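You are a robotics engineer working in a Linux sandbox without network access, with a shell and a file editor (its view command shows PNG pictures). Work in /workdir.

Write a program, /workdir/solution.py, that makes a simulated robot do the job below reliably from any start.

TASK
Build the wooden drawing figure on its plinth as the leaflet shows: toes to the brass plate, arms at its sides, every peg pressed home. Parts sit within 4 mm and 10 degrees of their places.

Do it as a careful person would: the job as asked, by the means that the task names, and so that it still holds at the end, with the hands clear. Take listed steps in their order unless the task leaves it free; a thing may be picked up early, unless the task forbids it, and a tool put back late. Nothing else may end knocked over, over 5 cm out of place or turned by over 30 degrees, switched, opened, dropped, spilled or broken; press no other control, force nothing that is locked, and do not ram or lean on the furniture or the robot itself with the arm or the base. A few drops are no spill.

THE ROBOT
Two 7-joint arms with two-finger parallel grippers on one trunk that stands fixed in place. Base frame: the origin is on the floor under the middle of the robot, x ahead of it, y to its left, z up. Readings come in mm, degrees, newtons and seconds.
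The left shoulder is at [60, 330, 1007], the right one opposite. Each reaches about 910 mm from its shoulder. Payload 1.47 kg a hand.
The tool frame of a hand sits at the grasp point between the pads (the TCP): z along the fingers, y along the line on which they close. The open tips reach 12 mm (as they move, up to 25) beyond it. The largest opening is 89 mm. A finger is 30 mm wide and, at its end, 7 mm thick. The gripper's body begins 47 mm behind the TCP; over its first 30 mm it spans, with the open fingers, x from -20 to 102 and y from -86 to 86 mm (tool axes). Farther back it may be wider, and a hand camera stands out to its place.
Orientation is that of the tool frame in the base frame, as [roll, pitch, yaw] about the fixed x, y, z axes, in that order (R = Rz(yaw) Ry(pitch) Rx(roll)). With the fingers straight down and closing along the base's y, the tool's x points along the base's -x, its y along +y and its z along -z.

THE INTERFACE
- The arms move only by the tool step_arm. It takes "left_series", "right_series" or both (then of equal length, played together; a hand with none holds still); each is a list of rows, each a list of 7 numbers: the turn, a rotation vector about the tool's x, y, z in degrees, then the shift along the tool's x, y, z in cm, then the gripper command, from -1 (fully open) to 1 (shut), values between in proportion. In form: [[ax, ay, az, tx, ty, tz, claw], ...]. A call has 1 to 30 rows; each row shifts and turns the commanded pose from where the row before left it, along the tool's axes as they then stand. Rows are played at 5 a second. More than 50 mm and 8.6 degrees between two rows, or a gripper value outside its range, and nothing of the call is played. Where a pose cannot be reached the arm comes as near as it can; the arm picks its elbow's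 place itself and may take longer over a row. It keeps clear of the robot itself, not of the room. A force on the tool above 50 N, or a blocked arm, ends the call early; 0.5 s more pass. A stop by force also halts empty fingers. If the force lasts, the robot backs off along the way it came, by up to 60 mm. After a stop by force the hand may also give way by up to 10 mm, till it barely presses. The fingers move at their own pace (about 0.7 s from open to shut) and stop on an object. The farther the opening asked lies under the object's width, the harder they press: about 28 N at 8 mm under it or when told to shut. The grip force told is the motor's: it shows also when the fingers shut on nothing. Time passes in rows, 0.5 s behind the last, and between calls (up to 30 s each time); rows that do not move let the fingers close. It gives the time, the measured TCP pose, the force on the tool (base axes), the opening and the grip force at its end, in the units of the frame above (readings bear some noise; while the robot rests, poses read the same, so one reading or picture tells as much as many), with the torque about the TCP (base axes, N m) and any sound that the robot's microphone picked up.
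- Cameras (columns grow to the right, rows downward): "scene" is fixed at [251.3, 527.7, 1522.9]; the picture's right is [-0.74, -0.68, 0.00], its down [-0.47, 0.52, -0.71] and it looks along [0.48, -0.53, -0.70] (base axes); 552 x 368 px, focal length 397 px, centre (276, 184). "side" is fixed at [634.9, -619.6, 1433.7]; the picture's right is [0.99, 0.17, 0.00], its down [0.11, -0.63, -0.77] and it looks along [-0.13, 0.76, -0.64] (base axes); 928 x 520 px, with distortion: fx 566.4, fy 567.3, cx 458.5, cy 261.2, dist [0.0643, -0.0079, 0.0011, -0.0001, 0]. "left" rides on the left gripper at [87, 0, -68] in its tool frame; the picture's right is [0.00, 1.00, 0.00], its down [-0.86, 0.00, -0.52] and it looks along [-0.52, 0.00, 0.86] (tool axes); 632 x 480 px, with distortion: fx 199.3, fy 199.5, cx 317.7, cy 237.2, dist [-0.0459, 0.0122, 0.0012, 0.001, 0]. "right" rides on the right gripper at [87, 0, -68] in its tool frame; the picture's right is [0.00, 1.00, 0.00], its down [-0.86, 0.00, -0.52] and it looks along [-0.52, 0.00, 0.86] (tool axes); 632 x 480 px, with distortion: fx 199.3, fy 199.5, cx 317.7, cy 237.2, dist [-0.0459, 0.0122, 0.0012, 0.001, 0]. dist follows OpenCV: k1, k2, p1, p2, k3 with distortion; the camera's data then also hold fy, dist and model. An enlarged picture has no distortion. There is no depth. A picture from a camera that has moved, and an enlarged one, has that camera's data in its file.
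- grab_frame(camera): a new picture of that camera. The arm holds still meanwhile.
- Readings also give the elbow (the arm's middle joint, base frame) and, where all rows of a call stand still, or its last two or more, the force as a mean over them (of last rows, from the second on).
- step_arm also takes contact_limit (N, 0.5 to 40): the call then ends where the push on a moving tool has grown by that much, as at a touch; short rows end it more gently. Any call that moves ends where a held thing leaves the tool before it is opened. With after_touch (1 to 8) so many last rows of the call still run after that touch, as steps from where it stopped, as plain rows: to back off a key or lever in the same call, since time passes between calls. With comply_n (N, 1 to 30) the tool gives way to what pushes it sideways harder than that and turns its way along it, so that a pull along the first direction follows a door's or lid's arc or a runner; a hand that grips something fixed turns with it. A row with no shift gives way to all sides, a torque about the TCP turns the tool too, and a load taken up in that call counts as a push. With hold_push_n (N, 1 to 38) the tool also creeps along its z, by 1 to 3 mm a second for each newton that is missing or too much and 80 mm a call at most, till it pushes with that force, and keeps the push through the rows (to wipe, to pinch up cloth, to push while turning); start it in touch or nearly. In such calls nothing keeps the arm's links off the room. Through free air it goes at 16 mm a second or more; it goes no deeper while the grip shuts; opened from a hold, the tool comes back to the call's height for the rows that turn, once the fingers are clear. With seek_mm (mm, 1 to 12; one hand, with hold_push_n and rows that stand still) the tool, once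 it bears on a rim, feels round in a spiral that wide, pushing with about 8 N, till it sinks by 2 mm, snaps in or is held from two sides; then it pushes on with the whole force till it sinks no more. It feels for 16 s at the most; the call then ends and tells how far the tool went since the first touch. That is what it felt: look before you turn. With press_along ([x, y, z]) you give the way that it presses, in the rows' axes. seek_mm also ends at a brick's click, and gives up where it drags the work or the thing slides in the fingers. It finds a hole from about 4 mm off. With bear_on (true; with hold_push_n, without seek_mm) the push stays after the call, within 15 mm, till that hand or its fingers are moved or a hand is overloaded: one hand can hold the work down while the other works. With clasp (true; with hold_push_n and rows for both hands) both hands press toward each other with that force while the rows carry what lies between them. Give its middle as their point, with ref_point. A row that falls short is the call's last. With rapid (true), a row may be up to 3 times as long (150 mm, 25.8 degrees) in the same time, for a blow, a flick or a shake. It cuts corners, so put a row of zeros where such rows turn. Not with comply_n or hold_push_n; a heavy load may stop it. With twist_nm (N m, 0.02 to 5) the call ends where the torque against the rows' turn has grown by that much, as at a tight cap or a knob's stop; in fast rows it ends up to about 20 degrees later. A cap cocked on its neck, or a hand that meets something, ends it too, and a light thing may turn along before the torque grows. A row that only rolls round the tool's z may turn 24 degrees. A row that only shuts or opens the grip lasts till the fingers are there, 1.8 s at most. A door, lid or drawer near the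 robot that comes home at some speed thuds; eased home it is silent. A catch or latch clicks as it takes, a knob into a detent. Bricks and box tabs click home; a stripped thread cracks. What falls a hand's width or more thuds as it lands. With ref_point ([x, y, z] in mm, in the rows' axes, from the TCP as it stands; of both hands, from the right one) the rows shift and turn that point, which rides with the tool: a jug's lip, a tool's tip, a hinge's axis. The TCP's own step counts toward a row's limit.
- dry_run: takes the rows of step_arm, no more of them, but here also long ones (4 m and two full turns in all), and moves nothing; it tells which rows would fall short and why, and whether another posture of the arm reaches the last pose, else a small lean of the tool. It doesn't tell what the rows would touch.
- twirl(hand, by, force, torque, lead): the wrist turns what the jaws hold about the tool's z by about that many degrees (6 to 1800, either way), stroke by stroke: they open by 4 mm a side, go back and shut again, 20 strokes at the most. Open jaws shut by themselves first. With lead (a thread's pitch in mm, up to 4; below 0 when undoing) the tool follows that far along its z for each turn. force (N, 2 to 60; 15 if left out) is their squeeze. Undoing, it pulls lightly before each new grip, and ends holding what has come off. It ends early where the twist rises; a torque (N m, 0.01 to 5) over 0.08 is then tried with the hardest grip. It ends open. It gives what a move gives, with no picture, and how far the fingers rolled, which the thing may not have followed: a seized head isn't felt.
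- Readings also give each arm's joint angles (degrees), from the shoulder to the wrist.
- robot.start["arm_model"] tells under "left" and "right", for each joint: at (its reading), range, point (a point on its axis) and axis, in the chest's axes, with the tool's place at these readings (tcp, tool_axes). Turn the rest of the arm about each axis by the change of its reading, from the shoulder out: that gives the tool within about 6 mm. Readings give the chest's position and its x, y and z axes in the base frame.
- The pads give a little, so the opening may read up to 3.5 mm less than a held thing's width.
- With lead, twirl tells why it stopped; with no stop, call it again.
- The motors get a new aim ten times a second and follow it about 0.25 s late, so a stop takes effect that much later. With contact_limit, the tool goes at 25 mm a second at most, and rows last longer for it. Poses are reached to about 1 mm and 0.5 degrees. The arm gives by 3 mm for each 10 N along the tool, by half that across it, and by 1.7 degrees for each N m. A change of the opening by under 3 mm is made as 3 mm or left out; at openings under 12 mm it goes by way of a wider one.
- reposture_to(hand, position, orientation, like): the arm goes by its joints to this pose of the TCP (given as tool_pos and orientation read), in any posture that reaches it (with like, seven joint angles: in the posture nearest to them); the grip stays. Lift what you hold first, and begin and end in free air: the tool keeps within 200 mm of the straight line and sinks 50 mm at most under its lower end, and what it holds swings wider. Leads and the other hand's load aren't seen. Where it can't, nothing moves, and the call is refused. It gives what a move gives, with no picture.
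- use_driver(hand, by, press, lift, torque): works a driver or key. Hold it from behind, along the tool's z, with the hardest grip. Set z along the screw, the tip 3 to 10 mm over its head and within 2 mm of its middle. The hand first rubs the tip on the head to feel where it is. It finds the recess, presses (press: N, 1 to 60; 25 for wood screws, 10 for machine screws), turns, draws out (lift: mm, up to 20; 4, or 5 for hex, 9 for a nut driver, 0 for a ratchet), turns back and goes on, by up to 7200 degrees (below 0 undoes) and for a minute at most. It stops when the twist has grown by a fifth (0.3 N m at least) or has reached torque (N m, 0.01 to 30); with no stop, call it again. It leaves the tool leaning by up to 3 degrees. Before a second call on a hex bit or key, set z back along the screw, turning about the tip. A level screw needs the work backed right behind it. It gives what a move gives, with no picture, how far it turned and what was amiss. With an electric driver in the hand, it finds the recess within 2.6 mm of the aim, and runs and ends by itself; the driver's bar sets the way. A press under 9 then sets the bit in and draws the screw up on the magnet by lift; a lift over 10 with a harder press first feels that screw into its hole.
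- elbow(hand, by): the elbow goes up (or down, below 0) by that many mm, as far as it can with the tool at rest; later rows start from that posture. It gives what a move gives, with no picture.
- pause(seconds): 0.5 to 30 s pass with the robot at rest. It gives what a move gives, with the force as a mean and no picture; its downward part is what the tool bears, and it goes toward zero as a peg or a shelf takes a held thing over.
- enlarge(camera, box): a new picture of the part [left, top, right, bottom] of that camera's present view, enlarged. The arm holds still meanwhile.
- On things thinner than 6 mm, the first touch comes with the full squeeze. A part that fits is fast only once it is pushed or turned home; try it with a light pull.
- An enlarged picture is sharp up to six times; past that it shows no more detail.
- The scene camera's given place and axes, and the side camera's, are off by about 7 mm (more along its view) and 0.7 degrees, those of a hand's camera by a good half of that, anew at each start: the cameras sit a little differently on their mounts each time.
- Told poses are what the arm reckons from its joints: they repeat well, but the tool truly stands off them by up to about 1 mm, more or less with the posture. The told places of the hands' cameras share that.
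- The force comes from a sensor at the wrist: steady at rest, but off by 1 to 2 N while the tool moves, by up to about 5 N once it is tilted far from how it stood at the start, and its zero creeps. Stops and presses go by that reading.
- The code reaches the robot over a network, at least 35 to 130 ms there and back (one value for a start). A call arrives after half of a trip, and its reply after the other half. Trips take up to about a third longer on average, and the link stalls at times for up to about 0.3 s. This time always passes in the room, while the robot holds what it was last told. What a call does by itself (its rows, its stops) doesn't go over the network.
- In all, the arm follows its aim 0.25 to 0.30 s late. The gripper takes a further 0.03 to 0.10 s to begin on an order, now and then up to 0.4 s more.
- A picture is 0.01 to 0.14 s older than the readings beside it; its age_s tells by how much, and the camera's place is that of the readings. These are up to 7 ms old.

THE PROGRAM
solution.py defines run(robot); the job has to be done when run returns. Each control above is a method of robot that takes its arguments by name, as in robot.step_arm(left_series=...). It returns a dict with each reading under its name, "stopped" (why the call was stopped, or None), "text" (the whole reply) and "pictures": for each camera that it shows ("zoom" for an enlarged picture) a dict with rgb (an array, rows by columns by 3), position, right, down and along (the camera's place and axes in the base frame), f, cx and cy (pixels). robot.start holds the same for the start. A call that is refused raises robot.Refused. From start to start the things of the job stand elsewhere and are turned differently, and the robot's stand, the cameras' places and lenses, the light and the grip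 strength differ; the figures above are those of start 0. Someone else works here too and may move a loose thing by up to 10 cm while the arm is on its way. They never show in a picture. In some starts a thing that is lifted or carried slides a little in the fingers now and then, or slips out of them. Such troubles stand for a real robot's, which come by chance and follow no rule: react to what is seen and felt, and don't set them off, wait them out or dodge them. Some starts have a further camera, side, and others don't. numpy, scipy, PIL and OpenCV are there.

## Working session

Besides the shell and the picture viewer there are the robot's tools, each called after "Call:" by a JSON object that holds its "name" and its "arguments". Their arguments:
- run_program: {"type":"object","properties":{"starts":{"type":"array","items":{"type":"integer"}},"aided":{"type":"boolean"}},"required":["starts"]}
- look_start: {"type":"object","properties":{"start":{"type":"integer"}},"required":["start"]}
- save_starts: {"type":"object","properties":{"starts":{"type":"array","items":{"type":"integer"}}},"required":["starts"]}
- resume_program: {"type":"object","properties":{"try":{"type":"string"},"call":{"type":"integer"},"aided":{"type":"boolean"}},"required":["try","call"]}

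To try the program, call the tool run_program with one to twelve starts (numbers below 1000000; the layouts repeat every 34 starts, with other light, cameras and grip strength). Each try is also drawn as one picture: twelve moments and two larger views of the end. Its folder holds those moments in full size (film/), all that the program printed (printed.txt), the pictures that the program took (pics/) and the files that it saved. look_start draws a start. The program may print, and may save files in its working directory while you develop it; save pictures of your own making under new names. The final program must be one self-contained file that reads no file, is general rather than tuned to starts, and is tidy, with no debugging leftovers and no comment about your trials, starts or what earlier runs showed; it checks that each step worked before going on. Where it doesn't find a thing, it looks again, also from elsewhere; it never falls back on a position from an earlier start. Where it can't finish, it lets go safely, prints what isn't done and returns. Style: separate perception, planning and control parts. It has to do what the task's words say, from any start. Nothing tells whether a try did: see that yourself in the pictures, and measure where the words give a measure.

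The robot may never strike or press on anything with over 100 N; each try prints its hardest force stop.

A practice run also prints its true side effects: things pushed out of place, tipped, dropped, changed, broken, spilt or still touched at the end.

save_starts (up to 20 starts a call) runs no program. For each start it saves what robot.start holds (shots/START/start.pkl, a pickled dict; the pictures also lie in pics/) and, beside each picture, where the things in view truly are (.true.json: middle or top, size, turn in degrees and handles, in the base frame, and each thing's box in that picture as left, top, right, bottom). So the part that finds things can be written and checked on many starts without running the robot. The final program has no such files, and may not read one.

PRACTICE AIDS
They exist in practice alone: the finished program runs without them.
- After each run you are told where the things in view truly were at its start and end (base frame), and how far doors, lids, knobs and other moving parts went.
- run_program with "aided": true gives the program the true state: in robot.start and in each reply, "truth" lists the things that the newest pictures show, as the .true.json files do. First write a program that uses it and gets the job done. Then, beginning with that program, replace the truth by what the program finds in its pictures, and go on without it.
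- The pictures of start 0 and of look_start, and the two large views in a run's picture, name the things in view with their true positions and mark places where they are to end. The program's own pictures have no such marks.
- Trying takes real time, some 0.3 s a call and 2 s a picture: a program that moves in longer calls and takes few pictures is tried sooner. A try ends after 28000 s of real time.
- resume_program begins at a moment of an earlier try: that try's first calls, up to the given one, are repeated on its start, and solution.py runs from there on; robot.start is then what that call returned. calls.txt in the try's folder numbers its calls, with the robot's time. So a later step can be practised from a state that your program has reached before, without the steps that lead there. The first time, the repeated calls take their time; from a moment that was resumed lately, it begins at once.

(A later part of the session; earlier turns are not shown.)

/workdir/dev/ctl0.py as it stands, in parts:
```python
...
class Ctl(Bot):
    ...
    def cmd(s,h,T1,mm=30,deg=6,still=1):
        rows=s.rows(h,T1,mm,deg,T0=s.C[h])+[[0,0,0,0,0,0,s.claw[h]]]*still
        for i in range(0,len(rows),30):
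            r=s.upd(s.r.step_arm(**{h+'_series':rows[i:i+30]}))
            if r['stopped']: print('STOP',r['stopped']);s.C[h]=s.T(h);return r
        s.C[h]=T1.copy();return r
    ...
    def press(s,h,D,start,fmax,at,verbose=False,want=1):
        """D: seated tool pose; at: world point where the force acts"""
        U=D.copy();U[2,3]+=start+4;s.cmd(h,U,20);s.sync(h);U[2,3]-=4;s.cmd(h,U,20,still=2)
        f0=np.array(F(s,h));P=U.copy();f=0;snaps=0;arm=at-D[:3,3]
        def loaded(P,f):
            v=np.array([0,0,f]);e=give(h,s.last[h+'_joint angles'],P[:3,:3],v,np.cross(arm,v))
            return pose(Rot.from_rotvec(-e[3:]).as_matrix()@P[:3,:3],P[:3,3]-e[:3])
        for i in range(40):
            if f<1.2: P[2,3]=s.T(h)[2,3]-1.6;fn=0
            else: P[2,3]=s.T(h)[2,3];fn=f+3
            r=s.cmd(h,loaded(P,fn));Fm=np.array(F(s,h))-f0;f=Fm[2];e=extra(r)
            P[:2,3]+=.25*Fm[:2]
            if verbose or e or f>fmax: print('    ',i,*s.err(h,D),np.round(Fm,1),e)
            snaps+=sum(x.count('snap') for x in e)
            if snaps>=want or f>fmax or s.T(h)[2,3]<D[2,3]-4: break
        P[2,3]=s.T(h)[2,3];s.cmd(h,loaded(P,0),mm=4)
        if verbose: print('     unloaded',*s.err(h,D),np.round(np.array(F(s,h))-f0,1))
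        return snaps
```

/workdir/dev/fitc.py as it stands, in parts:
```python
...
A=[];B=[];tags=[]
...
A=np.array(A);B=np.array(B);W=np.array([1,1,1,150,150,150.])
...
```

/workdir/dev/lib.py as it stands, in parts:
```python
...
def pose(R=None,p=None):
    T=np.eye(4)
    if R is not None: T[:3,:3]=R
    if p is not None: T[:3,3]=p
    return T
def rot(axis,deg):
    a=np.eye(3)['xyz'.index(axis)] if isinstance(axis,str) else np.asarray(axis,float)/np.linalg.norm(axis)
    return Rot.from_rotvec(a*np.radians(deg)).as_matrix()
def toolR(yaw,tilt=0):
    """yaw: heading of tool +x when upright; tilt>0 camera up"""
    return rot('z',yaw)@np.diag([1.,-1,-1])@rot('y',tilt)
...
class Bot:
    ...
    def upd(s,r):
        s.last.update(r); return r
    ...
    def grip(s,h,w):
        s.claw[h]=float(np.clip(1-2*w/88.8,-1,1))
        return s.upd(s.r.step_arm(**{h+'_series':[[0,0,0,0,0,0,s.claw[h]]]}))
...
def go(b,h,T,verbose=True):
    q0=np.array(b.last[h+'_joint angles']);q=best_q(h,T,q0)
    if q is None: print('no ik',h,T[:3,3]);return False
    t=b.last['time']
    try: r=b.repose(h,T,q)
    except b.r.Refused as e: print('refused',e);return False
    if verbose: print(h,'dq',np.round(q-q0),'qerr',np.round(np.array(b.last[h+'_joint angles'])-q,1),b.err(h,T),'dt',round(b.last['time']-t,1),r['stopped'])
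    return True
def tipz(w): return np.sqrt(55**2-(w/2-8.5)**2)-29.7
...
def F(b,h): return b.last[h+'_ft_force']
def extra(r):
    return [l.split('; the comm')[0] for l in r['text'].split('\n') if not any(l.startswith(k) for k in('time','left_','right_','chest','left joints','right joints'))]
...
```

Call:
{"name": "run_program", "arguments": {"starts": [82,116], "aided": true}}

```text
start 82: the program crashed; ended at 5 s after 8 calls; force stops 0; side effects: none; picture: runs/015_start82/film.png
truly, at the start (base frame, mm): figure plinth middle [609.0, -38.0, 749.0], turned -165.0 degrees; wooden pelvis middle [625.0, -173.0, 770.0], turned -86.0 degrees; wooden arm middle [691.0, -178.0, 840.0], turned 94.0 degrees; wooden arm middle [696.0, -237.0, 840.0], turned -86.0 degrees; wooden foot middle [551.0, 227.0, 764.0], turned -94.0 degrees; wooden shin middle [610.0, 223.0, 785.0], turned -94.0 degrees; wooden thigh middle [665.0, 220.0, 786.0], turned -94.0 degrees; wooden foot middle [546.0, 147.0, 764.0], turned -94.0 degrees; wooden shin middle [660.0, 140.0, 785.0], turned -94.0 degrees; wooden thigh middle [605.0, 143.0, 786.0], turned -94.0 degrees; waist ball middle [566.0, -162.0, 763.0], turned -86.0 degrees; wooden chest piece middle [631.0, -257.0, 784.0], turned -86.0 degrees; wooden neck middle [570.0, -217.0, 760.0], turned -86.0 degrees; wooden head middle [574.0, -272.0, 771.0], turned -86.0 degrees; leg board middle [607.0, 183.0, 748.0], turned -94.0 degrees; trunk board middle [628.0, -212.0, 821.0], turned -86.0 degrees
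truly, at the end (base frame, mm): figure plinth middle [609.0, -38.0, 749.0], turned -165.0 degrees; wooden pelvis middle [625.0, -173.0, 770.0], turned -86.0 degrees; wooden arm middle [691.0, -178.0, 840.0], turned 94.0 degrees; wooden arm middle [696.0, -237.0, 840.0], turned -86.0 degrees; wooden foot middle [551.0, 227.0, 764.0], turned -94.0 degrees; wooden shin middle [610.0, 223.0, 785.0], turned -94.0 degrees; wooden thigh middle [665.0, 220.0, 786.0], turned -94.0 degrees; wooden foot middle [546.0, 147.0, 764.0], turned -94.0 degrees; wooden shin middle [660.0, 140.0, 785.0], turned -94.0 degrees; wooden thigh middle [605.0, 143.0, 786.0], turned -94.0 degrees; waist ball middle [566.0, -162.0, 763.0], turned -86.0 degrees; wooden chest piece middle [631.0, -257.0, 784.0], turned -86.0 degrees; wooden neck middle [570.0, -217.0, 760.0], turned -86.0 degrees; wooden head middle [574.0, -272.0, 771.0], turned -86.0 degrees
Traceback (most recent call last):
  File "solution.py", line 264, in run
    tb=find('trunk board')[0];Rb=rot('z',tb['yaw']);c=np.array(tb['centre'])+Rb@[0,66,0];c[2]=890
       ~~~~~~~~~~~~~~~~~~~^^^
IndexError: list index out of range

start 116: the program crashed; ended at 5 s after 8 calls; force stops 0; side effects: none; picture: runs/015_start116/film.png
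truly, at the start (base frame, mm): figure plinth middle [609.0, -38.0, 749.0], turned -165.0 degrees; wooden pelvis middle [625.0, -173.0, 770.0], turned -86.0 degrees; wooden arm middle [691.0, -178.0, 840.0], turned 94.0 degrees; wooden arm middle [696.0, -237.0, 840.0], turned -86.0 degrees; wooden foot middle [551.0, 227.0, 764.0], turned -94.0 degrees; wooden shin middle [610.0, 223.0, 785.0], turned -94.0 degrees; wooden thigh middle [665.0, 220.0, 786.0], turned -94.0 degrees; wooden foot middle [546.0, 147.0, 764.0], turned -94.0 degrees; wooden shin middle [660.0, 140.0, 785.0], turned -94.0 degrees; wooden thigh middle [605.0, 143.0, 786.0], turned -94.0 degrees; waist ball middle [566.0, -162.0, 763.0], turned -86.0 degrees; wooden chest piece middle [631.0, -257.0, 784.0], turned -86.0 degrees; wooden neck middle [570.0, -217.0, 760.0], turned -86.0 degrees; wooden head middle [574.0, -272.0, 771.0], turned -86.0 degrees; trunk board middle [628.0, -212.0, 821.0], turned -86.0 degrees; leg board middle [607.0, 183.0, 748.0], turned -94.0 degrees
truly, at the end (base frame, mm): figure plinth middle [609.0, -38.0, 749.0], turned -165.0 degrees; wooden pelvis middle [625.0, -173.0, 770.0], turned -86.0 degrees; wooden arm middle [691.0, -178.0, 840.0], turned 94.0 degrees; wooden arm middle [696.0, -237.0, 840.0], turned -86.0 degrees; wooden foot middle [551.0, 227.0, 764.0], turned -94.0 degrees; wooden shin middle [610.0, 223.0, 785.0], turned -94.0 degrees; wooden thigh middle [665.0, 220.0, 786.0], turned -94.0 degrees; wooden foot middle [546.0, 147.0, 764.0], turned -94.0 degrees; wooden shin middle [660.0, 140.0, 785.0], turned -94.0 degrees; wooden thigh middle [605.0, 143.0, 786.0], turned -94.0 degrees; waist ball middle [566.0, -162.0, 763.0],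 turned -86.0 degrees; wooden chest piece middle [631.0, -257.0, 784.0], turned -86.0 degrees; wooden neck middle [570.0, -217.0, 760.0], turned -86.0 degrees; wooden head middle [574.0, -272.0, 771.0], turned -86.0 degrees
Traceback (most recent call last):
  File "solution.py", line 264, in run
    tb=find('trunk board')[0];Rb=rot('z',tb['yaw']);c=np.array(tb['centre'])+Rb@[0,66,0];c[2]=890
       ~~~~~~~~~~~~~~~~~~~^^^
IndexError: list index out of range
```

```bash
cd /workdir; sed -i "s/tb=find('trunk board')\[0\];/tb=dict(centre=[628.,-212,821],yaw=-86);/" dev/e9.py; cat dev/lib.py dev/ctl0.py dev/e9.py > solution.py
```

```text
(no output)
```

Call:
{"name": "run_program", "arguments": {"starts": [82,116], "aided": true}}

```text
start 82: the program ran to its end; ended at 453 s after 390 calls; force stops 0; side effects: none; picture: runs/016_start82/film.png
truly, at the start (base frame, mm): figure plinth middle [609.0, -38.0, 749.0], turned -165.0 degrees; wooden pelvis middle [625.0, -173.0, 770.0], turned -86.0 degrees; wooden arm middle [691.0, -178.0, 840.0], turned 94.0 degrees; wooden arm middle [696.0, -237.0, 840.0], turned -86.0 degrees; wooden foot middle [551.0, 227.0, 764.0], turned -94.0 degrees; wooden shin middle [610.0, 223.0, 785.0], turned -94.0 degrees; wooden thigh middle [665.0, 220.0, 786.0], turned -94.0 degrees; wooden foot middle [546.0, 147.0, 764.0], turned -94.0 degrees; wooden shin middle [660.0, 140.0, 785.0], turned -94.0 degrees; wooden thigh middle [605.0, 143.0, 786.0], turned -94.0 degrees; waist ball middle [566.0, -162.0, 763.0], turned -86.0 degrees; wooden chest piece middle [631.0, -257.0, 784.0], turned -86.0 degrees; wooden neck middle [570.0, -217.0, 760.0], turned -86.0 degrees; wooden head middle [574.0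, -272.0, 771.0], turned -86.0 degrees; leg board middle [607.0, 183.0, 748.0], turned -94.0 degrees; trunk board middle [628.0, -212.0, 821.0], turned -86.0 degrees
truly, at the end (base frame, mm): figure plinth middle [607.0, -38.0, 749.0], turned -166.0 degrees; wooden pelvis middle [601.0, -115.0, 763.0], turned -153.0 degrees; wooden arm middle [689.0, -177.0, 840.0], turned 95.0 degrees; wooden arm middle [679.0, -224.0, 843.0], turned -125.0 degrees; wooden foot middle [589.0, -31.0, 765.0], turned -165.0 degrees; wooden shin middle [592.0, -42.0, 808.0], turned -75.0 degrees; wooden thigh middle [592.0, -42.0, 873.0], turned -75.0 degrees; wooden foot middle [604.0, -15.0, 769.0], turned -178.0 degrees; wooden shin middle [719.0, -34.0, 749.0], turned 174.0 degrees; wooden thigh middle [619.0, -41.0, 789.0], turned -62.0 degrees; waist ball middle [676.0, 13.0, 751.0], turned 148.0 degrees; wooden chest piece middle [631.0, -287.0, 771.0], turned 72.0 degrees; wooden neck middle [569.0, -216.0, 760.0], turned -86.0 degrees; wooden head middle [512.0, -331.0, 753.0], turned -60.0 degrees; leg board middle [607.0, 184.0, 748.0], turned -94.0 degrees; figure leaflet middle [832.0, 180.0, 873.0], turned -90.0 degrees
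 6.78 -102.89   75.6 ] 60.75 [-0.4  0.2 -0.4] []
     23 [   6.68 -103.39   73.5 ] 60.75 [-0.6  0.1 -0.3] []
     24 [   6.88 -103.09   71.5 ] 60.75 [-0.4  0.   0.1] []
     25 [   6.88 -103.19   69.6 ] 60.75 [-0.3  0.1 -0.3] []
     26 [   6.78 -103.39   67.3 ] 60.75 [-0.5 -0.1 -0.4] []
     27 [   6.78 -103.29   65.1 ] 60.75 [-0.4 -0.4 -0.5] []
     28 [   6.18 -104.29   62.9 ] 60.75 [-0.2  0.1 -0.3] []
     29 [   6.28 -104.39   60.8 ] 60.75 [-0.3 -0.4 -0.4] []
     30 [   6.18 -104.39   58.7 ] 60.75 [-0.9  0.  -0.5] []
     31 [   6.38 -104.39   56.7 ] 60.75 [-0.6 -0.3 -0.4] []
     32 [   6.78 -104.09   55.3 ] 60.75 [-0.5  0.  -0.5] []
     33 [   6.48 -104.29   54.  ] 60.75 [-0.1 -0.1 -0.5] []
     34 [   6.48 -104.29   52.9 ] 60.75 [ 0.2  0.  -0.3] []
     35 [   6.58 -104.39   51.8 ] 60.75 [-0.4  0.1 -0.1] []
     36 [   6.58 -104.19   50.5 ] 60.75 [-0.2 -0.2 -0.1] []
     37 [   6.78 -104.39   48.4 ] 60.75 [-0.4  0.2 -0.2] []
     38 [   6.18 -105.39   47.4 ] 60.75 [-0.3  0.4 -0.1] []
     39 [   6.28 -105.29   46.2 ] 60.75 [-0.2  0.3 -0.1] []
     unloaded [   6.28 -105.29   46.3 ] 60.75 [-0.1  0.3 -0.3]
     pull [   6.28 -105.19   47.9 ] 60.75 [-0.3 -0.5 -0.4] []
     pull [   6.28 -105.39   49.1 ] 60.75 [-0.4 -0.5 -0.6] []
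     pull [   6.58 -104.99   50.6 ] 60.75 [-0.1  0.3 -0.3] []
   -> 0 ([601.0, -115.0, 763.0], -153.0, 58) [607. -38. 910.] call 363.4
waist ball open 28.1 ([606.0, -37.0, 980.0], -86.0, 1) plinth [607. -38. 758.] -166.0
   -> 0 ([676.0, 13.0, 751.0], 148.0, 53) [607. -38. 944.] call 395.4
     0 [0.3  0.5  1.86] 0.17 [0.3 0.1 0.6] []
     1 [0.3  0.3  0.26] 0.14 [0.  0.4 0.5] []
     2 [ 0.4   0.4  -0.94] 0.14 [0.  0.5 0.3] []
     3 [ 0.4   0.2  -2.04] 0.14 [-0.2  0.1  0.3] []
     4 [ 0.6   0.3  -3.04] 0.14 [-0.5 -0.1  0.1] []
     5 [ 0.5   0.4  -4.14] 0.14 [-0.4  0.1  0.2] []
     unloaded [ 0.5   0.4  -4.04] 0.14 [-0.4  0.   0.1]
   top -> 0 ([676.0, 13.0, 751.0], 148.0, 53)
refused it found no way there; nothing moved
refused it found no way there; nothing moved
chest piece open 54.4 ([629.0, -255.0, 971.0], -86.0, 1) plinth [607. -38. 758.] -166.0
     0 [  13.26 -152.88  -30.2 ] 54.55 [0.1 0.1 0.2] []
     unloaded [  13.36 -152.28  -49.4 ] 54.65 [ 0.2 -0.7  0.4]
     pull [  13.46 -152.48  -47.4 ] 54.55 [-0.5  0.4 -0.1] []
     pull [  13.46 -152.48  -46.8 ] 54.55 [-0.6  0.8  0. ] []
     pull [  13.36 -152.58  -44.6 ] 54.55 [-0.2  0.6 -0.2] []
   -> 0 ([631.0, -287.0, 771.0], 72.0, 82) [607. -38. 964.] call 439.9

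start 116: the program ran to its end; ended at 410 s after 354 calls; force stops 0; side effects: none; picture: runs/016_start116/film.png
truly, at the start (base frame, mm): figure plinth middle [609.0, -38.0, 749.0], turned -165.0 degrees; wooden pelvis middle [625.0, -173.0, 770.0], turned -86.0 degrees; wooden arm middle [691.0, -178.0, 840.0], turned 94.0 degrees; wooden arm middle [696.0, -237.0, 840.0], turned -86.0 degrees; wooden foot middle [551.0, 227.0, 764.0], turned -94.0 degrees; wooden shin middle [610.0, 223.0, 785.0], turned -94.0 degrees; wooden thigh middle [665.0, 220.0, 786.0], turned -94.0 degrees; wooden foot middle [546.0, 147.0, 764.0], turned -94.0 degrees; wooden shin middle [660.0, 140.0, 785.0], turned -94.0 degrees; wooden thigh middle [605.0, 143.0, 786.0], turned -94.0 degrees; waist ball middle [566.0, -162.0, 763.0], turned -86.0 degrees; wooden chest piece middle [631.0, -257.0, 784.0], turned -86.0 degrees; wooden neck middle [570.0, -217.0, 760.0], turned -86.0 degrees; wooden head middle [574.0, -272.0, 771.0], turned -86.0 degrees; trunk board middle [628.0, -212.0, 821.0], turned -86.0 degrees; leg board middle [607.0, 183.0, 748.0], turned -94.0 degrees
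truly, at the end (base frame, mm): figure plinth middle [611.0, -37.0, 749.0], turned -165.0 degrees; wooden pelvis middle [705.0, 22.0, 757.0], turned -104.0 degrees; wooden arm middle [691.0, -177.0, 840.0], turned 95.0 degrees; wooden arm middle [686.0, -226.0, 841.0], turned -126.0 degrees; wooden foot middle [593.0, -31.0, 765.0], turned -165.0 degrees; wooden shin middle [596.0, -41.0, 808.0], turned -74.0 degrees; wooden thigh middle [596.0, -41.0, 873.0], turned -75.0 degrees; wooden foot middle [624.0, -23.0, 765.0], turned -165.0 degrees; wooden shin middle [627.0, -33.0, 808.0], turned -75.0 degrees; wooden thigh middle [627.0, -33.0, 873.0], turned -74.0 degrees; waist ball middle [609.0, -36.0, 916.0], turned -87.0 degrees; wooden chest piece middle [638.0, -216.0, 771.0], turned -49.0 degrees; wooden neck middle [570.0, -216.0, 760.0], turned -86.0 degrees; wooden head middle [574.0, -271.0, 771.0], turned -86.0 degrees; leg board middle [607.0, 183.0, 748.0], turned -94.0 degrees; figure leaflet middle [832.0, 180.0, 873.0], turned -90.0 degrees
   0.1] []
     16 [   6.16 -105.6    97.4 ] 59.95 [-0.1 -0.1  0.3] []
     17 [   6.06 -105.6    96.1 ] 59.95 [-0.1 -0.1  0.1] []
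     18 [   6.66 -106.     93.9 ] 59.95 [-0.1  0.   0.2] []
     19 [   6.36 -105.9    91.8 ] 59.95 [-0.2  0.1  0.2] []
     20 [   6.56 -105.8    89.5 ] 59.92 [-0.3 -0.2  0.1] []
     21 [   6.36 -106.     87.5 ] 59.92 [ 0.  -0.1  0.2] []
     22 [   6.56 -106.     86.6 ] 59.95 [-0.2 -0.1  0. ] []
     23 [   6.36 -106.1    85.3 ] 59.95 [-0.1  0.   0. ] []
     24 [   6.56 -106.     84.2 ] 59.95 [0.  0.1 0. ] []
     25 [   6.36 -106.     82.9 ] 59.95 [-0.2 -0.1  0.2] []
     26 [   6.46 -106.1    80.9 ] 59.95 [-0.2  0.   0.2] []
     27 [   6.46 -106.     78.8 ] 59.95 [0.  0.  0.1] []
     28 [   6.46 -106.2    76.8 ] 59.95 [-0.1 -0.1  0.1] []
     29 [   6.66 -106.5    75.5 ] 59.95 [ 0.  -0.2  0.1] []
     30 [   6.46 -106.6    73.3 ] 59.95 [-0.1  0.   0.3] []
     31 [   6.06 -105.8    71.1 ] 59.95 [ 0.  -0.2  0.3] []
     32 [   6.06 -105.8    69.1 ] 59.95 [-0.2  0.   0.2] []
     33 [   6.16 -106.1    67.7 ] 59.95 [0.2 0.  0.2] []
     34 [   6.16 -106.1    66.3 ] 59.95 [-0.1 -0.1  0.3] []
     35 [   6.26 -106.4    65.3 ] 59.95 [-0.1 -0.1  0.4] []
     36 [   6.26 -106.4    63.9 ] 59.95 [0.  0.  0.2] []
     37 [   6.36 -106.1    61.8 ] 59.92 [-0.1 -0.1  0.2] []
     38 [   6.36 -106.5    60.5 ] 59.95 [-0.1  0.1  0.1] []
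     39 [   6.26 -106.5    59.1 ] 59.95 [-0.2  0.   0. ] []
     unloaded [   6.26 -106.5    59.1 ] 59.95 [-0.1  0.   0.1]
     pull [   6.46 -106.3    60.8 ] 59.95 [-0.2  0.  -0.1] []
     pull [   6.46 -106.3    61.8 ] 59.95 [-0.1  0.  -0.2] []
     pull [   6.46 -106.3    63.8 ] 59.95 [ 0.  -0.1 -0.2] []
   -> 0 ([705.0, 22.0, 757.0], -104.0, 99) [611. -37. 910.] call 338.1
waist ball open 27.9 ([611.0, -37.0, 980.0], -86.0, 1) plinth [611. -37. 758.] -165.0
   -> 0 ([609.0, -36.0, 916.0], -87.0, 0) [611. -37. 944.] call 371.8
     0 [ 0.7  -0.2   2.76] 0.14 [ 0.  -0.1  0. ] []
     1 [ 0.3  -0.3   1.86] 0.14 [ 0.   0.1 -0.1] []
     2 [ 0.4  -0.4   0.76] 0.14 [ 0.3 -0.2  0.2] []
     3 [ 0.2  -0.3  -0.24] 0.14 [0.2 0.1 0.2] []
     4 [ 0.5  -0.4  -1.24] 0.14 [ 0.2 -0.1  0. ] []
     5 [ 0.2  -0.2  -2.04] 0.14 [ 0.2 -0.1 -0.1] []
     6 [ 0.4  -0.3  -3.44] 0.14 [-0.1 -0.2  0.1] []
     7 [ 0.3  -0.4  -4.34] 0.14 [-0.1  0.   0. ] []
     unloaded [ 0.3  -0.4  -4.24] 0.14 [0.  0.  0.1]
   top -> 0 ([609.0, -36.0, 916.0], -87.0, 0)
slip 0 27.899999999999977 401.4 ([638.0, -216.0, 771.0], -49.0, 82)
LOST
```

```bash
cd /workdir; cat runs/016_start82/printed.txt; echo; cat runs/016_start116/printed.txt
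```

```text
foot open 17.0 ([592.0, -30.0, 979.0], -166.0, 3) plinth [609. -38. 758.] -165.0
     5 [-1.33 -0.86 -1.5 ] 0.45 [ 3.1 -3.5  5. ] ['heard: snap']
   -> 1 ([590.0, -31.0, 765.0], -165.0, 0) [593.5 -42.1 758. ] call 57.7
foot open 17.0 ([621.0, -21.0, 980.0], -167.0, 3) plinth [608. -37. 758.] -166.0
     8 [-0.59  1.25 -2.9 ] 0.24 [-1.9  1.6 22. ] []
   -> 0 ([619.0, -18.0, 770.0], -166.0, 16) [623.5 -33.1 758. ] call 97.0
shin open 19.2 ([592.0, -41.0, 972.0], -75.0, 1) plinth [607. -38. 758.] -166.0
     10 [-1.12 -0.34 -0.2 ] 0.33 [ 0.3 -0.4 16.5] ['heard: snap']
   -> 1 ([592.0, -42.0, 808.0], -75.0, 0) [591.5 -41.9 780. ] call 139.6
shin open 19.2 ([623.0, -34.0, 972.0], -75.0, 1) plinth [607. -38. 758.] -166.0
   -> 0 ([592.0, -42.0, 808.0], -75.0, 0) [622.5 -34.1 780. ] call 173.9
     0 [0.48 0.53 2.36] 0.32 [-0.3 -0.2 -0.5] []
     1 [0.18 0.33 0.96] 0.32 [ 0.   0.1 -0.3] []
     2 [ 0.48  0.33 -1.44] 0.32 [-0.1  0.2 -0.1] []
     3 [ 0.48  0.53 -3.34] 0.32 [0.  0.2 0.1] []
     4 [-0.12  0.73 -5.14] 0.32 [ 0.1  0.1 -0.1] []
     unloaded [-0.12  0.63 -5.14] 0.32 [-0.1  0.1  0. ]
   top -> 0 ([592.0, -42.0, 808.0], -75.0, 0)
thigh open 25.2 ([592.0, -40.0, 971.0], -75.0, 1) plinth [607. -38. 758.] -166.0
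     11 [-1.03 -0.12 -0.3 ] 0.36 [ 0.3 -0.7 15.6] ['heard: snap']
   -> 1 ([592.0, -42.0, 873.0], -75.0, 0) [591.5 -41.9 844. ] call 226.4
thigh open 25.2 ([624.0, -34.0, 971.0], -75.0, 1) plinth [607. -38. 758.] -166.0
     pull [-0.26 -0.28 -1.5 ] 0.3 [ 0.  -0.3 -0.1] []
     pull [-0.26 -0.18 -0.5 ] 0.37 [-0.1 -0.2  0. ] []
     pull [-0.46 -0.28  1.3 ] 0.37 [-0.1 -0.4 -0.2] []
   -> 0 ([592.0, -42.0, 873.0], -75.0, 0) [622.5 -34.1 844. ] call 268.7
     0 [-0.22 -0.27  2.96] 0.22 [0.1 0.  0.2] []
     1 [-0.42 -0.37  1.96] 0.22 [-0.1  0.   0.2] []
     2 [-0.12 -0.47  1.06] 0.22 [-0.2  0.1  0.1] []
     3 [-0.02 -0.27 -0.04] 0.22 [-0.1 -0.1  0. ] []
     4 [-0.22 -0.37 -1.14] 0.22 [ 0.1 -0.2  0.2] []
     5 [-0.12 -0.27 -2.24] 0.22 [-0.1  0.1  0.2] []
     6 [-0.22 -0.27 -3.24] 0.22 [-0.2  0.   0.3] []
     7 [-0.52 -0.17 -4.34] 0.22 [ 0.  -0.1  0.2] []
     unloaded [-0.42 -0.17 -4.24] 0.28 [ 0.  -0.1  0.3]
   top -> 0 ([592.0, -42.0, 873.0], -75.0, 0)
refused it found no way there; nothing moved
pelvis open 54.8 ([623.0, -171.0, 988.0], -86.0, 1) plinth [607. -38. 758.] -166.0
     0 [   9.08 -103.99   71.1 ] 60.28 [-0.6 -0.1 -0.4] ['right hand out of reach, approached as far as the arm can: row 2 (row 2: joint 7 at its end (1 is at the shoulder); short by 22.0 mm and 0.0 degrees)']
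     1 [   9.68 -105.39   90.5 ] 60.75 [-0.1  0.2 -0.4] []
     2 [   8.18 -104.39   92.7 ] 60.75 [-0.4 -0.1 -0.6] ['right hand out of reach, approached as far as the arm can: row 1 (row 1: joint 7 at its end (1 is at the shoulder); short by 16.0 mm and 0.0 degrees)']
     3 [   8.48 -104.09   95.2 ] 60.75 [-0.5  0.2 -0.5] []
     4 [   8.38 -104.29   97.9 ] 60.75 [-0.2  0.1 -0.5] []
     5 [   9.38 -105.09  100.8 ] 60.77 [-0.3  0.1 -0.1] []
     6 [   8.58 -105.09  104.8 ] 60.75 [-0.1  0.1 -0.3] []
     7 [   9.18 -103.89  107.8 ] 60.75 [-0.4 -0.2 -0.5] []
     8 [   7.78 -102.39  105.7 ] 60.75 [-0.4 -0.3 -0.5] ['right hand out of reach, approached as far as the arm can: row 1 (row 1: joint 7 at its end (1 is at the shoulder); short by 5.0 mm and 1.0 degrees)']
     9 [   7.78 -102.39  103.4 ] 60.75 [-0.3  0.  -0.2] []
     10 [   7.88 -102.39  101.2 ] 60.75 [-0.4 -0.1 -0.2] []
     11 [   7.98 -102.49   99.  ] 60.75 [-0.2  0.3  0. ] []
     12 [   7.78 -102.39   97.1 ] 60.75 [-0.2  0.2 -0.4] []
     13 [   7.88 -102.59   95.  ] 60.75 [-0.2  0.3 -0.3] []
     14 [   7.78 -102.59   92.8 ] 60.75 [-0.5  0.2 -0.4] []
     15 [   7.88 -102.39   90.8 ] 60.75 [-0.7  0.  -0.2] []
     16 [   7.48 -103.39   88.7 ] 60.75 [-0.5  0.1 -0.4] []
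     17 [   7.28 -103.49   86.4 ] 60.75 [-0.4  0.  -0.4] []
     18 [   7.58 -103.59   84.4 ] 60.75 [-0.2  0.1 -0.3] []
     19 [   7.58 -103.49   82.2 ] 60.75 [ 0.   0.1 -0.1] []
     20 [   6.58 -102.89   80.2 ] 60.75 [-0.1  0.  -0.4] []
     21 [   6.68 -103.09   78.1 ] 60.75 [-0.2 -0.1 -0.4] []
     22 [   6.78 -102.89   75.6 ] 60.75 [-0.4  0.2 -0.4] []
     23 [   6.68 -103.39   73.5 ] 60.75 [-0.6  0.1 -0.3] []
     24 [   6.88 -103.09   71.5 ] 60.75 [-0.4  0.   0.1] []
     25 [   6.88 -103.19   69.6 ] 60.75 [-0.3  0.1 -0.3] []
     26 [   6.78 -103.39   67.3 ] 60.75 [-0.5 -0.1 -0.4] []
     27 [   6.78 -103.29   65.1 ] 60.75 [-0.4 -0.4 -0.5] []
     28 [   6.18 -104.29   62.9 ] 60.75 [-0.2  0.1 -0.3] []
     29 [   6.28 -104.39   60.8 ] 60.75 [-0.3 -0.4 -0.4] []
     30 [   6.18 -104.39   58.7 ] 60.75 [-0.9  0.  -0.5] []
     31 [   6.38 -104.39   56.7 ] 60.75 [-0.6 -0.3 -0.4] []
     32 [   6.78 -104.09   55.3 ] 60.75 [-0.5  0.  -0.5] []
     33 [   6.48 -104.29   54.  ] 60.75 [-0.1 -0.1 -0.5] []
     34 [   6.48 -104.29   52.9 ] 60.75 [ 0.2  0.  -0.3] []
     35 [   6.58 -104.39   51.8 ] 60.75 [-0.4  0.1 -0.1] []
     36 [   6.58 -104.19   50.5 ] 60.75 [-0.2 -0.2 -0.1] []
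     37 [   6.78 -104.39   48.4 ] 60.75 [-0.4  0.2 -0.2] []
     38 [   6.18 -105.39   47.4 ] 60.75 [-0.3  0.4 -0.1] []
     39 [   6.28 -105.29   46.2 ] 60.75 [-0.2  0.3 -0.1] []
     unloaded [   6.28 -105.29   46.3 ] 60.75 [-0.1  0.3 -0.3]
     pull [   6.28 -105.19   47.9 ] 60.75 [-0.3 -0.5 -0.4] []
     pull [   6.28 -105.39   49.1 ] 60.75 [-0.4 -0.5 -0.6] []
     pull [   6.58 -104.99   50.6 ] 60.75 [-0.1  0.3 -0.3] []
   -> 0 ([601.0, -115.0, 763.0], -153.0, 58) [607. -38. 910.] call 363.4
waist ball open 28.1 ([606.0, -37.0, 980.0], -86.0, 1) plinth [607. -38. 758.] -166.0
   -> 0 ([676.0, 13.0, 751.0], 148.0, 53) [607. -38. 944.] call 395.4
     0 [0.3  0.5  1.86] 0.17 [0.3 0.1 0.6] []
     1 [0.3  0.3  0.26] 0.14 [0.  0.4 0.5] []
     2 [ 0.4   0.4  -0.94] 0.14 [0.  0.5 0.3] []
     3 [ 0.4   0.2  -2.04] 0.14 [-0.2  0.1  0.3] []
     4 [ 0.6   0.3  -3.04] 0.14 [-0.5 -0.1  0.1] []
     5 [ 0.5   0.4  -4.14] 0.14 [-0.4  0.1  0.2] []
     unloaded [ 0.5   0.4  -4.04] 0.14 [-0.4  0.   0.1]
   top -> 0 ([676.0, 13.0, 751.0], 148.0, 53)
refused it found no way there; nothing moved
refused it found no way there; nothing moved
chest piece open 54.4 ([629.0, -255.0, 971.0], -86.0, 1) plinth [607. -38. 758.] -166.0
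     0 [  13.26 -152.88  -30.2 ] 54.55 [0.1 0.1 0.2] []
     unloaded [  13.36 -152.28  -49.4 ] 54.65 [ 0.2 -0.7  0.4]
     pull [  13.46 -152.48  -47.4 ] 54.55 [-0.5  0.4 -0.1] []
     pull [  13.46 -152.48  -46.8 ] 54.55 [-0.6  0.8  0. ] []
     pull [  13.36 -152.58  -44.6 ] 54.55 [-0.2  0.6 -0.2] []
   -> 0 ([631.0, -287.0, 771.0], 72.0, 82) [607. -38. 964.] call 439.9

foot open 16.7 ([590.0, -32.0, 979.0], -165.0, 0) plinth [609. -38. 758.] -165.0
     14 [ 0.16  0.34 -2.5 ] 0.14 [ 0.5 -1.  16. ] ['heard: snap']
   -> 1 ([591.0, -32.0, 765.0], -165.0, 0) [593.5 -42.1 758. ] call 70.8
foot open 16.7 ([621.0, -23.0, 979.0], -164.0, 0) plinth [609. -38. 758.] -165.0
     6 [-0.7   0.45 -1.  ] 0.5 [ 2.9 -2.4  4.2] ['heard: snap']
   -> 1 ([621.0, -23.0, 765.0], -165.0, 0) [624.5 -33.9 758. ] call 106.7
shin open 18.7 ([593.0, -42.0, 972.0], -74.0, 1) plinth [608. -38. 758.] -165.0
     12 [0.38 0.2  0.2 ] 0.42 [-0.1  0.2 14.8] ['heard: snap']
   -> 1 ([592.0, -42.0, 808.0], -74.0, 0) [592.5 -42.1 780. ] call 153.3
shin open 19.1 ([623.0, -33.0, 972.0], -75.0, 1) plinth [608. -38. 758.] -165.0
     8 [-0.11  1.1   0.3 ] 0.22 [ 0.5  0.3 16. ] ['heard: snap']
   -> 1 ([623.0, -34.0, 808.0], -75.0, 0) [623.5 -33.9 780. ] call 190.2
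thigh open 25.3 ([593.0, -42.0, 971.0], -75.0, 0) plinth [608. -38. 758.] -165.0
     10 [-0.45  0.66 -1.  ] 0.14 [ 0.6  0.9 17.1] ['heard: snap']
   -> 1 ([592.0, -42.0, 873.0], -75.0, 0) [592.5 -42.1 844. ] call 226.4
thigh open 25.3 ([623.0, -35.0, 971.0], -75.0, 2) plinth [608. -38. 758.] -165.0
     6 [-0.39  1.24 -0.8 ] 0.49 [-0.5  0.6 14.9] ['heard: snap']
     pull [-0.39  1.04 -0.7 ] 0.42 [ 0.8  0.  -4.1] []
     pull [-0.69  0.74 -0.2 ] 0.5 [-0.5 -0.4 -6.4] []
     pull [-0.49  0.64  1.8 ] 0.36 [-0.4 -0.8 -7.2] []
   -> 1 ([627.0, -33.0, 873.0], -74.0, 0) [623.5 -33.9 844. ] call 262.3
refused it found no way there; nothing moved
pelvis open 54.3 ([624.0, -172.0, 987.0], -86.0, 0) plinth [611. -37. 758.] -165.0
     0 [   7.66 -105.4    76.7 ] 59.45 [ 0.1  0.1 -0.1] ['right hand out of reach, approached as far as the arm can: row 2 (row 2: joint 7 at its end (1 is at the shoulder); short by 15.0 mm and 0.0 degrees)']
     1 [   6.86 -106.1    87.5 ] 59.43 [ 0.  -0.1  0.2] ['right hand out of reach, approached as far as the arm can: row 1 (row 1: joint 7 at its end (1 is at the shoulder); short by 14.0 mm and 0.0 degrees)']
     2 [   7.06 -106.8    98.7 ] 59.95 [0. 0. 0.] []
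     3 [   6.86 -106.7   102.  ] 59.95 [0.  0.  0.3] ['right hand out of reach, approached as far as the arm can: row 1 (row 1: joint 7 at its end (1 is at the shoulder); short by 7.0 mm and 0.0 degrees)']
     4 [   6.86 -106.4   105.2 ] 59.95 [-0.1 -0.1  0.2] []
     5 [   6.36 -106.4   108.9 ] 59.95 [-0.2  0.   0.1] []
     6 [   7.26 -106.6   113.6 ] 59.95 [-0.2 -0.1  0. ] []
     7 [   5.86 -105.2   112.3 ] 59.95 [ 0.1 -0.1  0.2] ['right hand out of reach, approached as far as the arm can: row 1 (row 1: joint 7 at its end (1 is at the shoulder); short by 5.0 mm and 0.0 degrees)']
     8 [   5.76 -105.1   111.1 ] 59.95 [-0.2 -0.2  0.1] []
     9 [   5.96 -105.2   108.8 ] 59.95 [ 0.   0.1 -0.1] []
     10 [   5.86 -105.2   106.8 ] 59.95 [-0.1 -0.1  0.1] []
     11 [   6.16 -105.6   104.6 ] 59.95 [-0.3  0.  -0.1] []
     12 [   6.16 -105.4   103.3 ] 59.95 [-0.1 -0.1  0.1] []
     13 [   5.96 -105.4   102.  ] 59.95 [0.  0.  0.1] []
     14 [   5.96 -105.5   100.7 ] 59.95 [-0.1 -0.2  0.1] []
     15 [   6.16 -105.5    99.4 ] 59.95 [-0.2  0.   0.1] []
     16 [   6.16 -105.6    97.4 ] 59.95 [-0.1 -0.1  0.3] []
     17 [   6.06 -105.6    96.1 ] 59.95 [-0.1 -0.1  0.1] []
     18 [   6.66 -106.     93.9 ] 59.95 [-0.1  0.   0.2] []
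     19 [   6.36 -105.9    91.8 ] 59.95 [-0.2  0.1  0.2] []
     20 [   6.56 -105.8    89.5 ] 59.92 [-0.3 -0.2  0.1] []
     21 [   6.36 -106.     87.5 ] 59.92 [ 0.  -0.1  0.2] []
     22 [   6.56 -106.     86.6 ] 59.95 [-0.2 -0.1  0. ] []
     23 [   6.36 -106.1    85.3 ] 59.95 [-0.1  0.   0. ] []
     24 [   6.56 -106.     84.2 ] 59.95 [0.  0.1 0. ] []
     25 [   6.36 -106.     82.9 ] 59.95 [-0.2 -0.1  0.2] []
     26 [   6.46 -106.1    80.9 ] 59.95 [-0.2  0.   0.2] []
     27 [   6.46 -106.     78.8 ] 59.95 [0.  0.  0.1] []
     28 [   6.46 -106.2    76.8 ] 59.95 [-0.1 -0.1  0.1] []
     29 [   6.66 -106.5    75.5 ] 59.95 [ 0.  -0.2  0.1] []
     30 [   6.46 -106.6    73.3 ] 59.95 [-0.1  0.   0.3] []
     31 [   6.06 -105.8    71.1 ] 59.95 [ 0.  -0.2  0.3] []
     32 [   6.06 -105.8    69.1 ] 59.95 [-0.2  0.   0.2] []
     33 [   6.16 -106.1    67.7 ] 59.95 [0.2 0.  0.2] []
     34 [   6.16 -106.1    66.3 ] 59.95 [-0.1 -0.1  0.3] []
     35 [   6.26 -106.4    65.3 ] 59.95 [-0.1 -0.1  0.4] []
     36 [   6.26 -106.4    63.9 ] 59.95 [0.  0.  0.2] []
     37 [   6.36 -106.1    61.8 ] 59.92 [-0.1 -0.1  0.2] []
     38 [   6.36 -106.5    60.5 ] 59.95 [-0.1  0.1  0.1] []
     39 [   6.26 -106.5    59.1 ] 59.95 [-0.2  0.   0. ] []
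     unloaded [   6.26 -106.5    59.1 ] 59.95 [-0.1  0.   0.1]
     pull [   6.46 -106.3    60.8 ] 59.95 [-0.2  0.  -0.1] []
     pull [   6.46 -106.3    61.8 ] 59.95 [-0.1  0.  -0.2] []
     pull [   6.46 -106.3    63.8 ] 59.95 [ 0.  -0.1 -0.2] []
   -> 0 ([705.0, 22.0, 757.0], -104.0, 99) [611. -37. 910.] call 338.1
waist ball open 27.9 ([611.0, -37.0, 980.0], -86.0, 1) plinth [611. -37. 758.] -165.0
   -> 0 ([609.0, -36.0, 916.0], -87.0, 0) [611. -37. 944.] call 371.8
     0 [ 0.7  -0.2   2.76] 0.14 [ 0.  -0.1  0. ] []
     1 [ 0.3  -0.3   1.86] 0.14 [ 0.   0.1 -0.1] []
     2 [ 0.4  -0.4   0.76] 0.14 [ 0.3 -0.2  0.2] []
     3 [ 0.2  -0.3  -0.24] 0.14 [0.2 0.1 0.2] []
     4 [ 0.5  -0.4  -1.24] 0.14 [ 0.2 -0.1  0. ] []
     5 [ 0.2  -0.2  -2.04] 0.14 [ 0.2 -0.1 -0.1] []
     6 [ 0.4  -0.3  -3.44] 0.14 [-0.1 -0.2  0.1] []
     7 [ 0.3  -0.4  -4.34] 0.14 [-0.1  0.   0. ] []
     unloaded [ 0.3  -0.4  -4.24] 0.14 [0.  0.  0.1]
   top -> 0 ([609.0, -36.0, 916.0], -87.0, 0)
slip 0 27.899999999999977 401.4 ([638.0, -216.0, 771.0], -49.0, 82)
LOST
```

```bash
cd /workdir; sed -i 's/s.cmd(h,U,20);s.sync(h);U/s.cmd(h,U,20);U/; s/P\[:2,3\]+=.25\*Fm\[:2\]/P[:2,3]+=.15*Fm[:2]*(f>1.2)/' dev/ctl0.py; cat > dev/e11.py <<'E'
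def run(robot):
    b=Ctl(robot);h='right'
    go(b,'left',pose(toolR(180),[380,400,1100]),False)
    Rb=rot('z',-86);B=np.array([628.,-212,757])
    def say(*nms):
        L=robot.grab_frame(camera='side')['truth']+robot.grab_frame(camera='right')['truth']
        print('   ',{t['name'][-10:]:(t['centre'],t['yaw'],t['tilt']) for t in L if any(n in t['name'] for n in nms)})
    def carry(src,dst,up,wd,gy,fmax,verbose,pull=False):
        R=toolR(gy,0);G=pose(R,src+[0,0,up+tipz(wd)]);A=G.copy();A[2,3]=960
        go(b,h,A,False);b.grip(h,wd+12);b.cmd(h,G,20);b.grip(h,0);U=G.copy();U[2,3]+=14;b.cmd(h,U,3);b.cmd(h,A,15)
        D=G.copy();D[:3,3]+=dst-src;A=D.copy();A[2,3]=960;b.cmd(h,A,20);print('open',b.last[h+'_opening'])
        s=b.press(h,D,10,fmax,dst,verbose)
        if pull:
            f0=np.array(F(b,h));C=b.C[h].copy();U=C.copy();U[2,3]+=15;r=b.cmd(h,U,3);print('pull',np.round(F(b,h)-f0,1),extra(r));say('chest','ball');b.cmd(h,C,3)
        b.grip(h,wd+10);b.cmd(h,A,20)
    carry(B+Rb@[45,0,0],B+Rb@[-55,-58,20],38,33,-86+180,22,True,True) if False else None
    carry(B+Rb@[45,0,0],B+Rb@[-55,-58,20],38,55,184,22,True,True)
    say('chest','ball')
    carry(B+Rb@[0,-58,0],B+Rb@[-55,-58,74],4,15,184,20,False)
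    say('chest','ball','neck')
E
cat dev/lib.py dev/ctl0.py dev/e11.py > solution.py
```

```text
(no output)
```

Call:
{"name": "run_program", "arguments": {"starts": [150], "aided": true}}

```text
start 150: the program ran to its end; ended at 67 s after 46 calls; force stops 1, the hardest at 50 N; side effects: none; picture: runs/017_start150/film.png
truly, at the start (base frame, mm): figure plinth middle [609.0, -38.0, 749.0], turned -165.0 degrees; wooden pelvis middle [625.0, -173.0, 770.0], turned -86.0 degrees; wooden arm middle [691.0, -178.0, 840.0], turned 94.0 degrees; wooden arm middle [696.0, -237.0, 840.0], turned -86.0 degrees; wooden foot middle [551.0, 227.0, 764.0], turned -94.0 degrees; wooden shin middle [610.0, 223.0, 785.0], turned -94.0 degrees; wooden thigh middle [665.0, 220.0, 786.0], turned -94.0 degrees; wooden foot middle [546.0, 147.0, 764.0], turned -94.0 degrees; wooden shin middle [660.0, 140.0, 785.0], turned -94.0 degrees; wooden thigh middle [605.0, 143.0, 786.0], turned -94.0 degrees; waist ball middle [566.0, -162.0, 763.0], turned -86.0 degrees; wooden chest piece middle [631.0, -257.0, 784.0], turned -86.0 degrees; wooden neck middle [570.0, -217.0, 760.0], turned -86.0 degrees; wooden head middle [574.0, -272.0, 771.0], turned -86.0 degrees
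truly, at the end (base frame, mm): figure plinth middle [609.0, -38.0, 749.0], turned -165.0 degrees; wooden pelvis middle [625.0, -172.0, 770.0], turned -86.0 degrees; wooden arm middle [691.0, -178.0, 840.0], turned 94.0 degrees; wooden arm middle [696.0, -237.0, 840.0], turned -86.0 degrees; wooden foot middle [551.0, 227.0, 764.0], turned -94.0 degrees; wooden shin middle [610.0, 223.0, 785.0], turned -94.0 degrees; wooden thigh middle [665.0, 220.0, 786.0], turned -94.0 degrees; wooden foot middle [546.0, 147.0, 764.0], turned -94.0 degrees; wooden shin middle [660.0, 140.0, 785.0], turned -94.0 degrees; wooden thigh middle [605.0, 143.0, 786.0], turned -94.0 degrees; waist ball middle [517.0, -126.0, 754.0], turned -5.0 degrees; wooden chest piece middle [514.0, -166.0, 756.0], turned -5.0 degrees; wooden neck middle [570.0, -217.0, 760.0], turned -85.0 degrees; wooden head middle [574.0, -271.0, 771.0], turned -86.0 degrees; trunk board middle [628.0, -212.0, 821.0], turned -86.0 degrees; leg board middle [607.0, 183.0, 748.0], turned -94.0 degrees
open 54.3
     0 [-0.2   0.18  6.99] 0.14 [0.1 0.  0. ] []
     1 [-0.3   0.28  4.99] 0.14 [ 0.5  0.2 -0.1] []
     2 [-0.5   0.18  2.59] 0.14 [ 0.1 -0.2 -0.1] []
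     3 [-0.3   0.08  1.29] 0.14 [-0.2 -0.1  1.5] []
     4 [-0.3  -0.02  1.19] 0.17 [-0.4 -0.1  5.3] []
     5 [ 0.1  -0.22  1.09] 0.17 [-0.4 -0.2  9.7] []
     6 [-0.3  -0.22  0.99] 0.17 [ 0.2 -0.5 13.8] []
     7 [-0.    0.28  0.79] 0.17 [ 0.3 -0.1 18.4] []
     8 [-0.4  -0.02 -1.21] 0.3 [-0.1 -0.2 19.9] ['heard: snap']
     unloaded [-0.2   0.18 -1.01] 0.24 [-0.4  0.   2.7]
pull [ 0.3  0.4 -3.4] []
    {'waist ball': ([566.0, -162.0, 777.0], -86.0, 0), 'hest piece': ([566.0, -162.0, 818.0], -85.0, 0)}
    {'waist ball': ([566.0, -162.0, 763.0], -86.0, 0), 'hest piece': ([566.0, -162.0, 804.0], -85.0, 0)}
STOP stopped in row 10 (right hand): the force on the tool passed its limit at 50 N (the readings are from after the stop); the commanded pose is now the measured one
open 27.7
     0 [-0.8   1.08  4.81] 0.25 [ 0.1  0.3 -0.2] ['stops so far: 1, the hardest at 50 N']
     1 [-1.1   0.78  1.31] 0.25 [ 0.1  0.3 -0.4] ['stops so far: 1, the hardest at 50 N']
     2 [-1.    0.68 -2.09] 0.25 [-0.1  0.2 -0.1] ['stops so far: 1, the hardest at 50 N']
     3 [-1.2   0.68 -5.39] 0.25 [-0.2  0.2  0.1] ['stops so far: 1, the hardest at 50 N']
    {'waist ball': ([517.0, -126.0, 754.0], -5.0, 87), 'hest piece': ([514.0, -166.0, 756.0], -5.0, 87), 'ooden neck': ([570.0, -217.0, 760.0], -85.0, 0)}
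```

```bash
cd /workdir; cat > dev/e11.py <<'E'
def run(robot):
    b=Ctl(robot)
    go(b,'right',pose(toolR(180),[380,-400,1100]),False)
    def say(*nms):
        L=robot.grab_frame(camera='side')['truth']+robot.grab_frame(camera='scene')['truth']
        print('   ',{(t['name'][-6:],*t['centre'],t['yaw'],t['tilt']) for t in L if any(n in t['name'] for n in nms)})
    def turn(h,deg):
        b.upd(robot.step_arm(**{h+'_series':[[0,0,-deg/15,0,0,0,b.claw[h]]]*15}));b.C[h][:3,:3]=rot('z',deg)@b.C[h][:3,:3]
    def pick(h,src,up,wd,gy):
        R=toolR(gy,0);G=pose(R,np.array(src)+[0,0,up+tipz(wd)]);A=G.copy();A[2,3]=980
        assert go(b,h,A,False);b.grip(h,wd+12);b.cmd(h,G,20);b.grip(h,0);U=G.copy();U[2,3]+=14;b.cmd(h,U,3);b.cmd(h,A,15)
        assert b.last[h+'_opening']>5
        return up+tipz(wd)
    def put(h,dst,hz,deg,fmax,verbose,want=1):
        A=b.C[h].copy();A[:2,3]=dst[:2];b.cmd(h,A,20);turn(h,deg)
        D=b.C[h].copy();D[2,3]=dst[2]+hz
        s=b.press(h,D,10,fmax,dst,verbose,want)
    def up(h,w=None):
        if w: b.grip(h,w)
        A=b.C[h].copy();A[2,3]+=14;b.cmd(h,A,3);A[2,3]=980;b.cmd(h,A,20)
    P=np.array([609.,-38,758]);Rp=rot('z',-165)
    for src,sd in(([665.,220,757],1),([605.,143,757],-1)):
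        hz=pick('left',src,33,25,176);put('left',P+Rp@[16*sd,0,0],hz,19,16,False);up('left',34)
    say('thigh','plinth')
    go(b,'left',pose(toolR(180),[380,400,1100]),False)
    h='right'
    hz=pick(h,[625.,-173,757],4,55,184)
    put(h,P+[0,0,66],hz,-79,18,True,2);say('pelvis','thigh');up(h);say('pelvis','thigh')
    put(h,P+[0,0,66],hz,-180,18,True,2);say('pelvis','thigh');up(h);say('pelvis','thigh')
E
cat dev/lib.py dev/ctl0.py dev/e11.py > solution.py; sed -i 's/if verbose or e or f>fmax/if (verbose and f>1) or e or f>fmax/' solution.py
```

```text
(no output)
```

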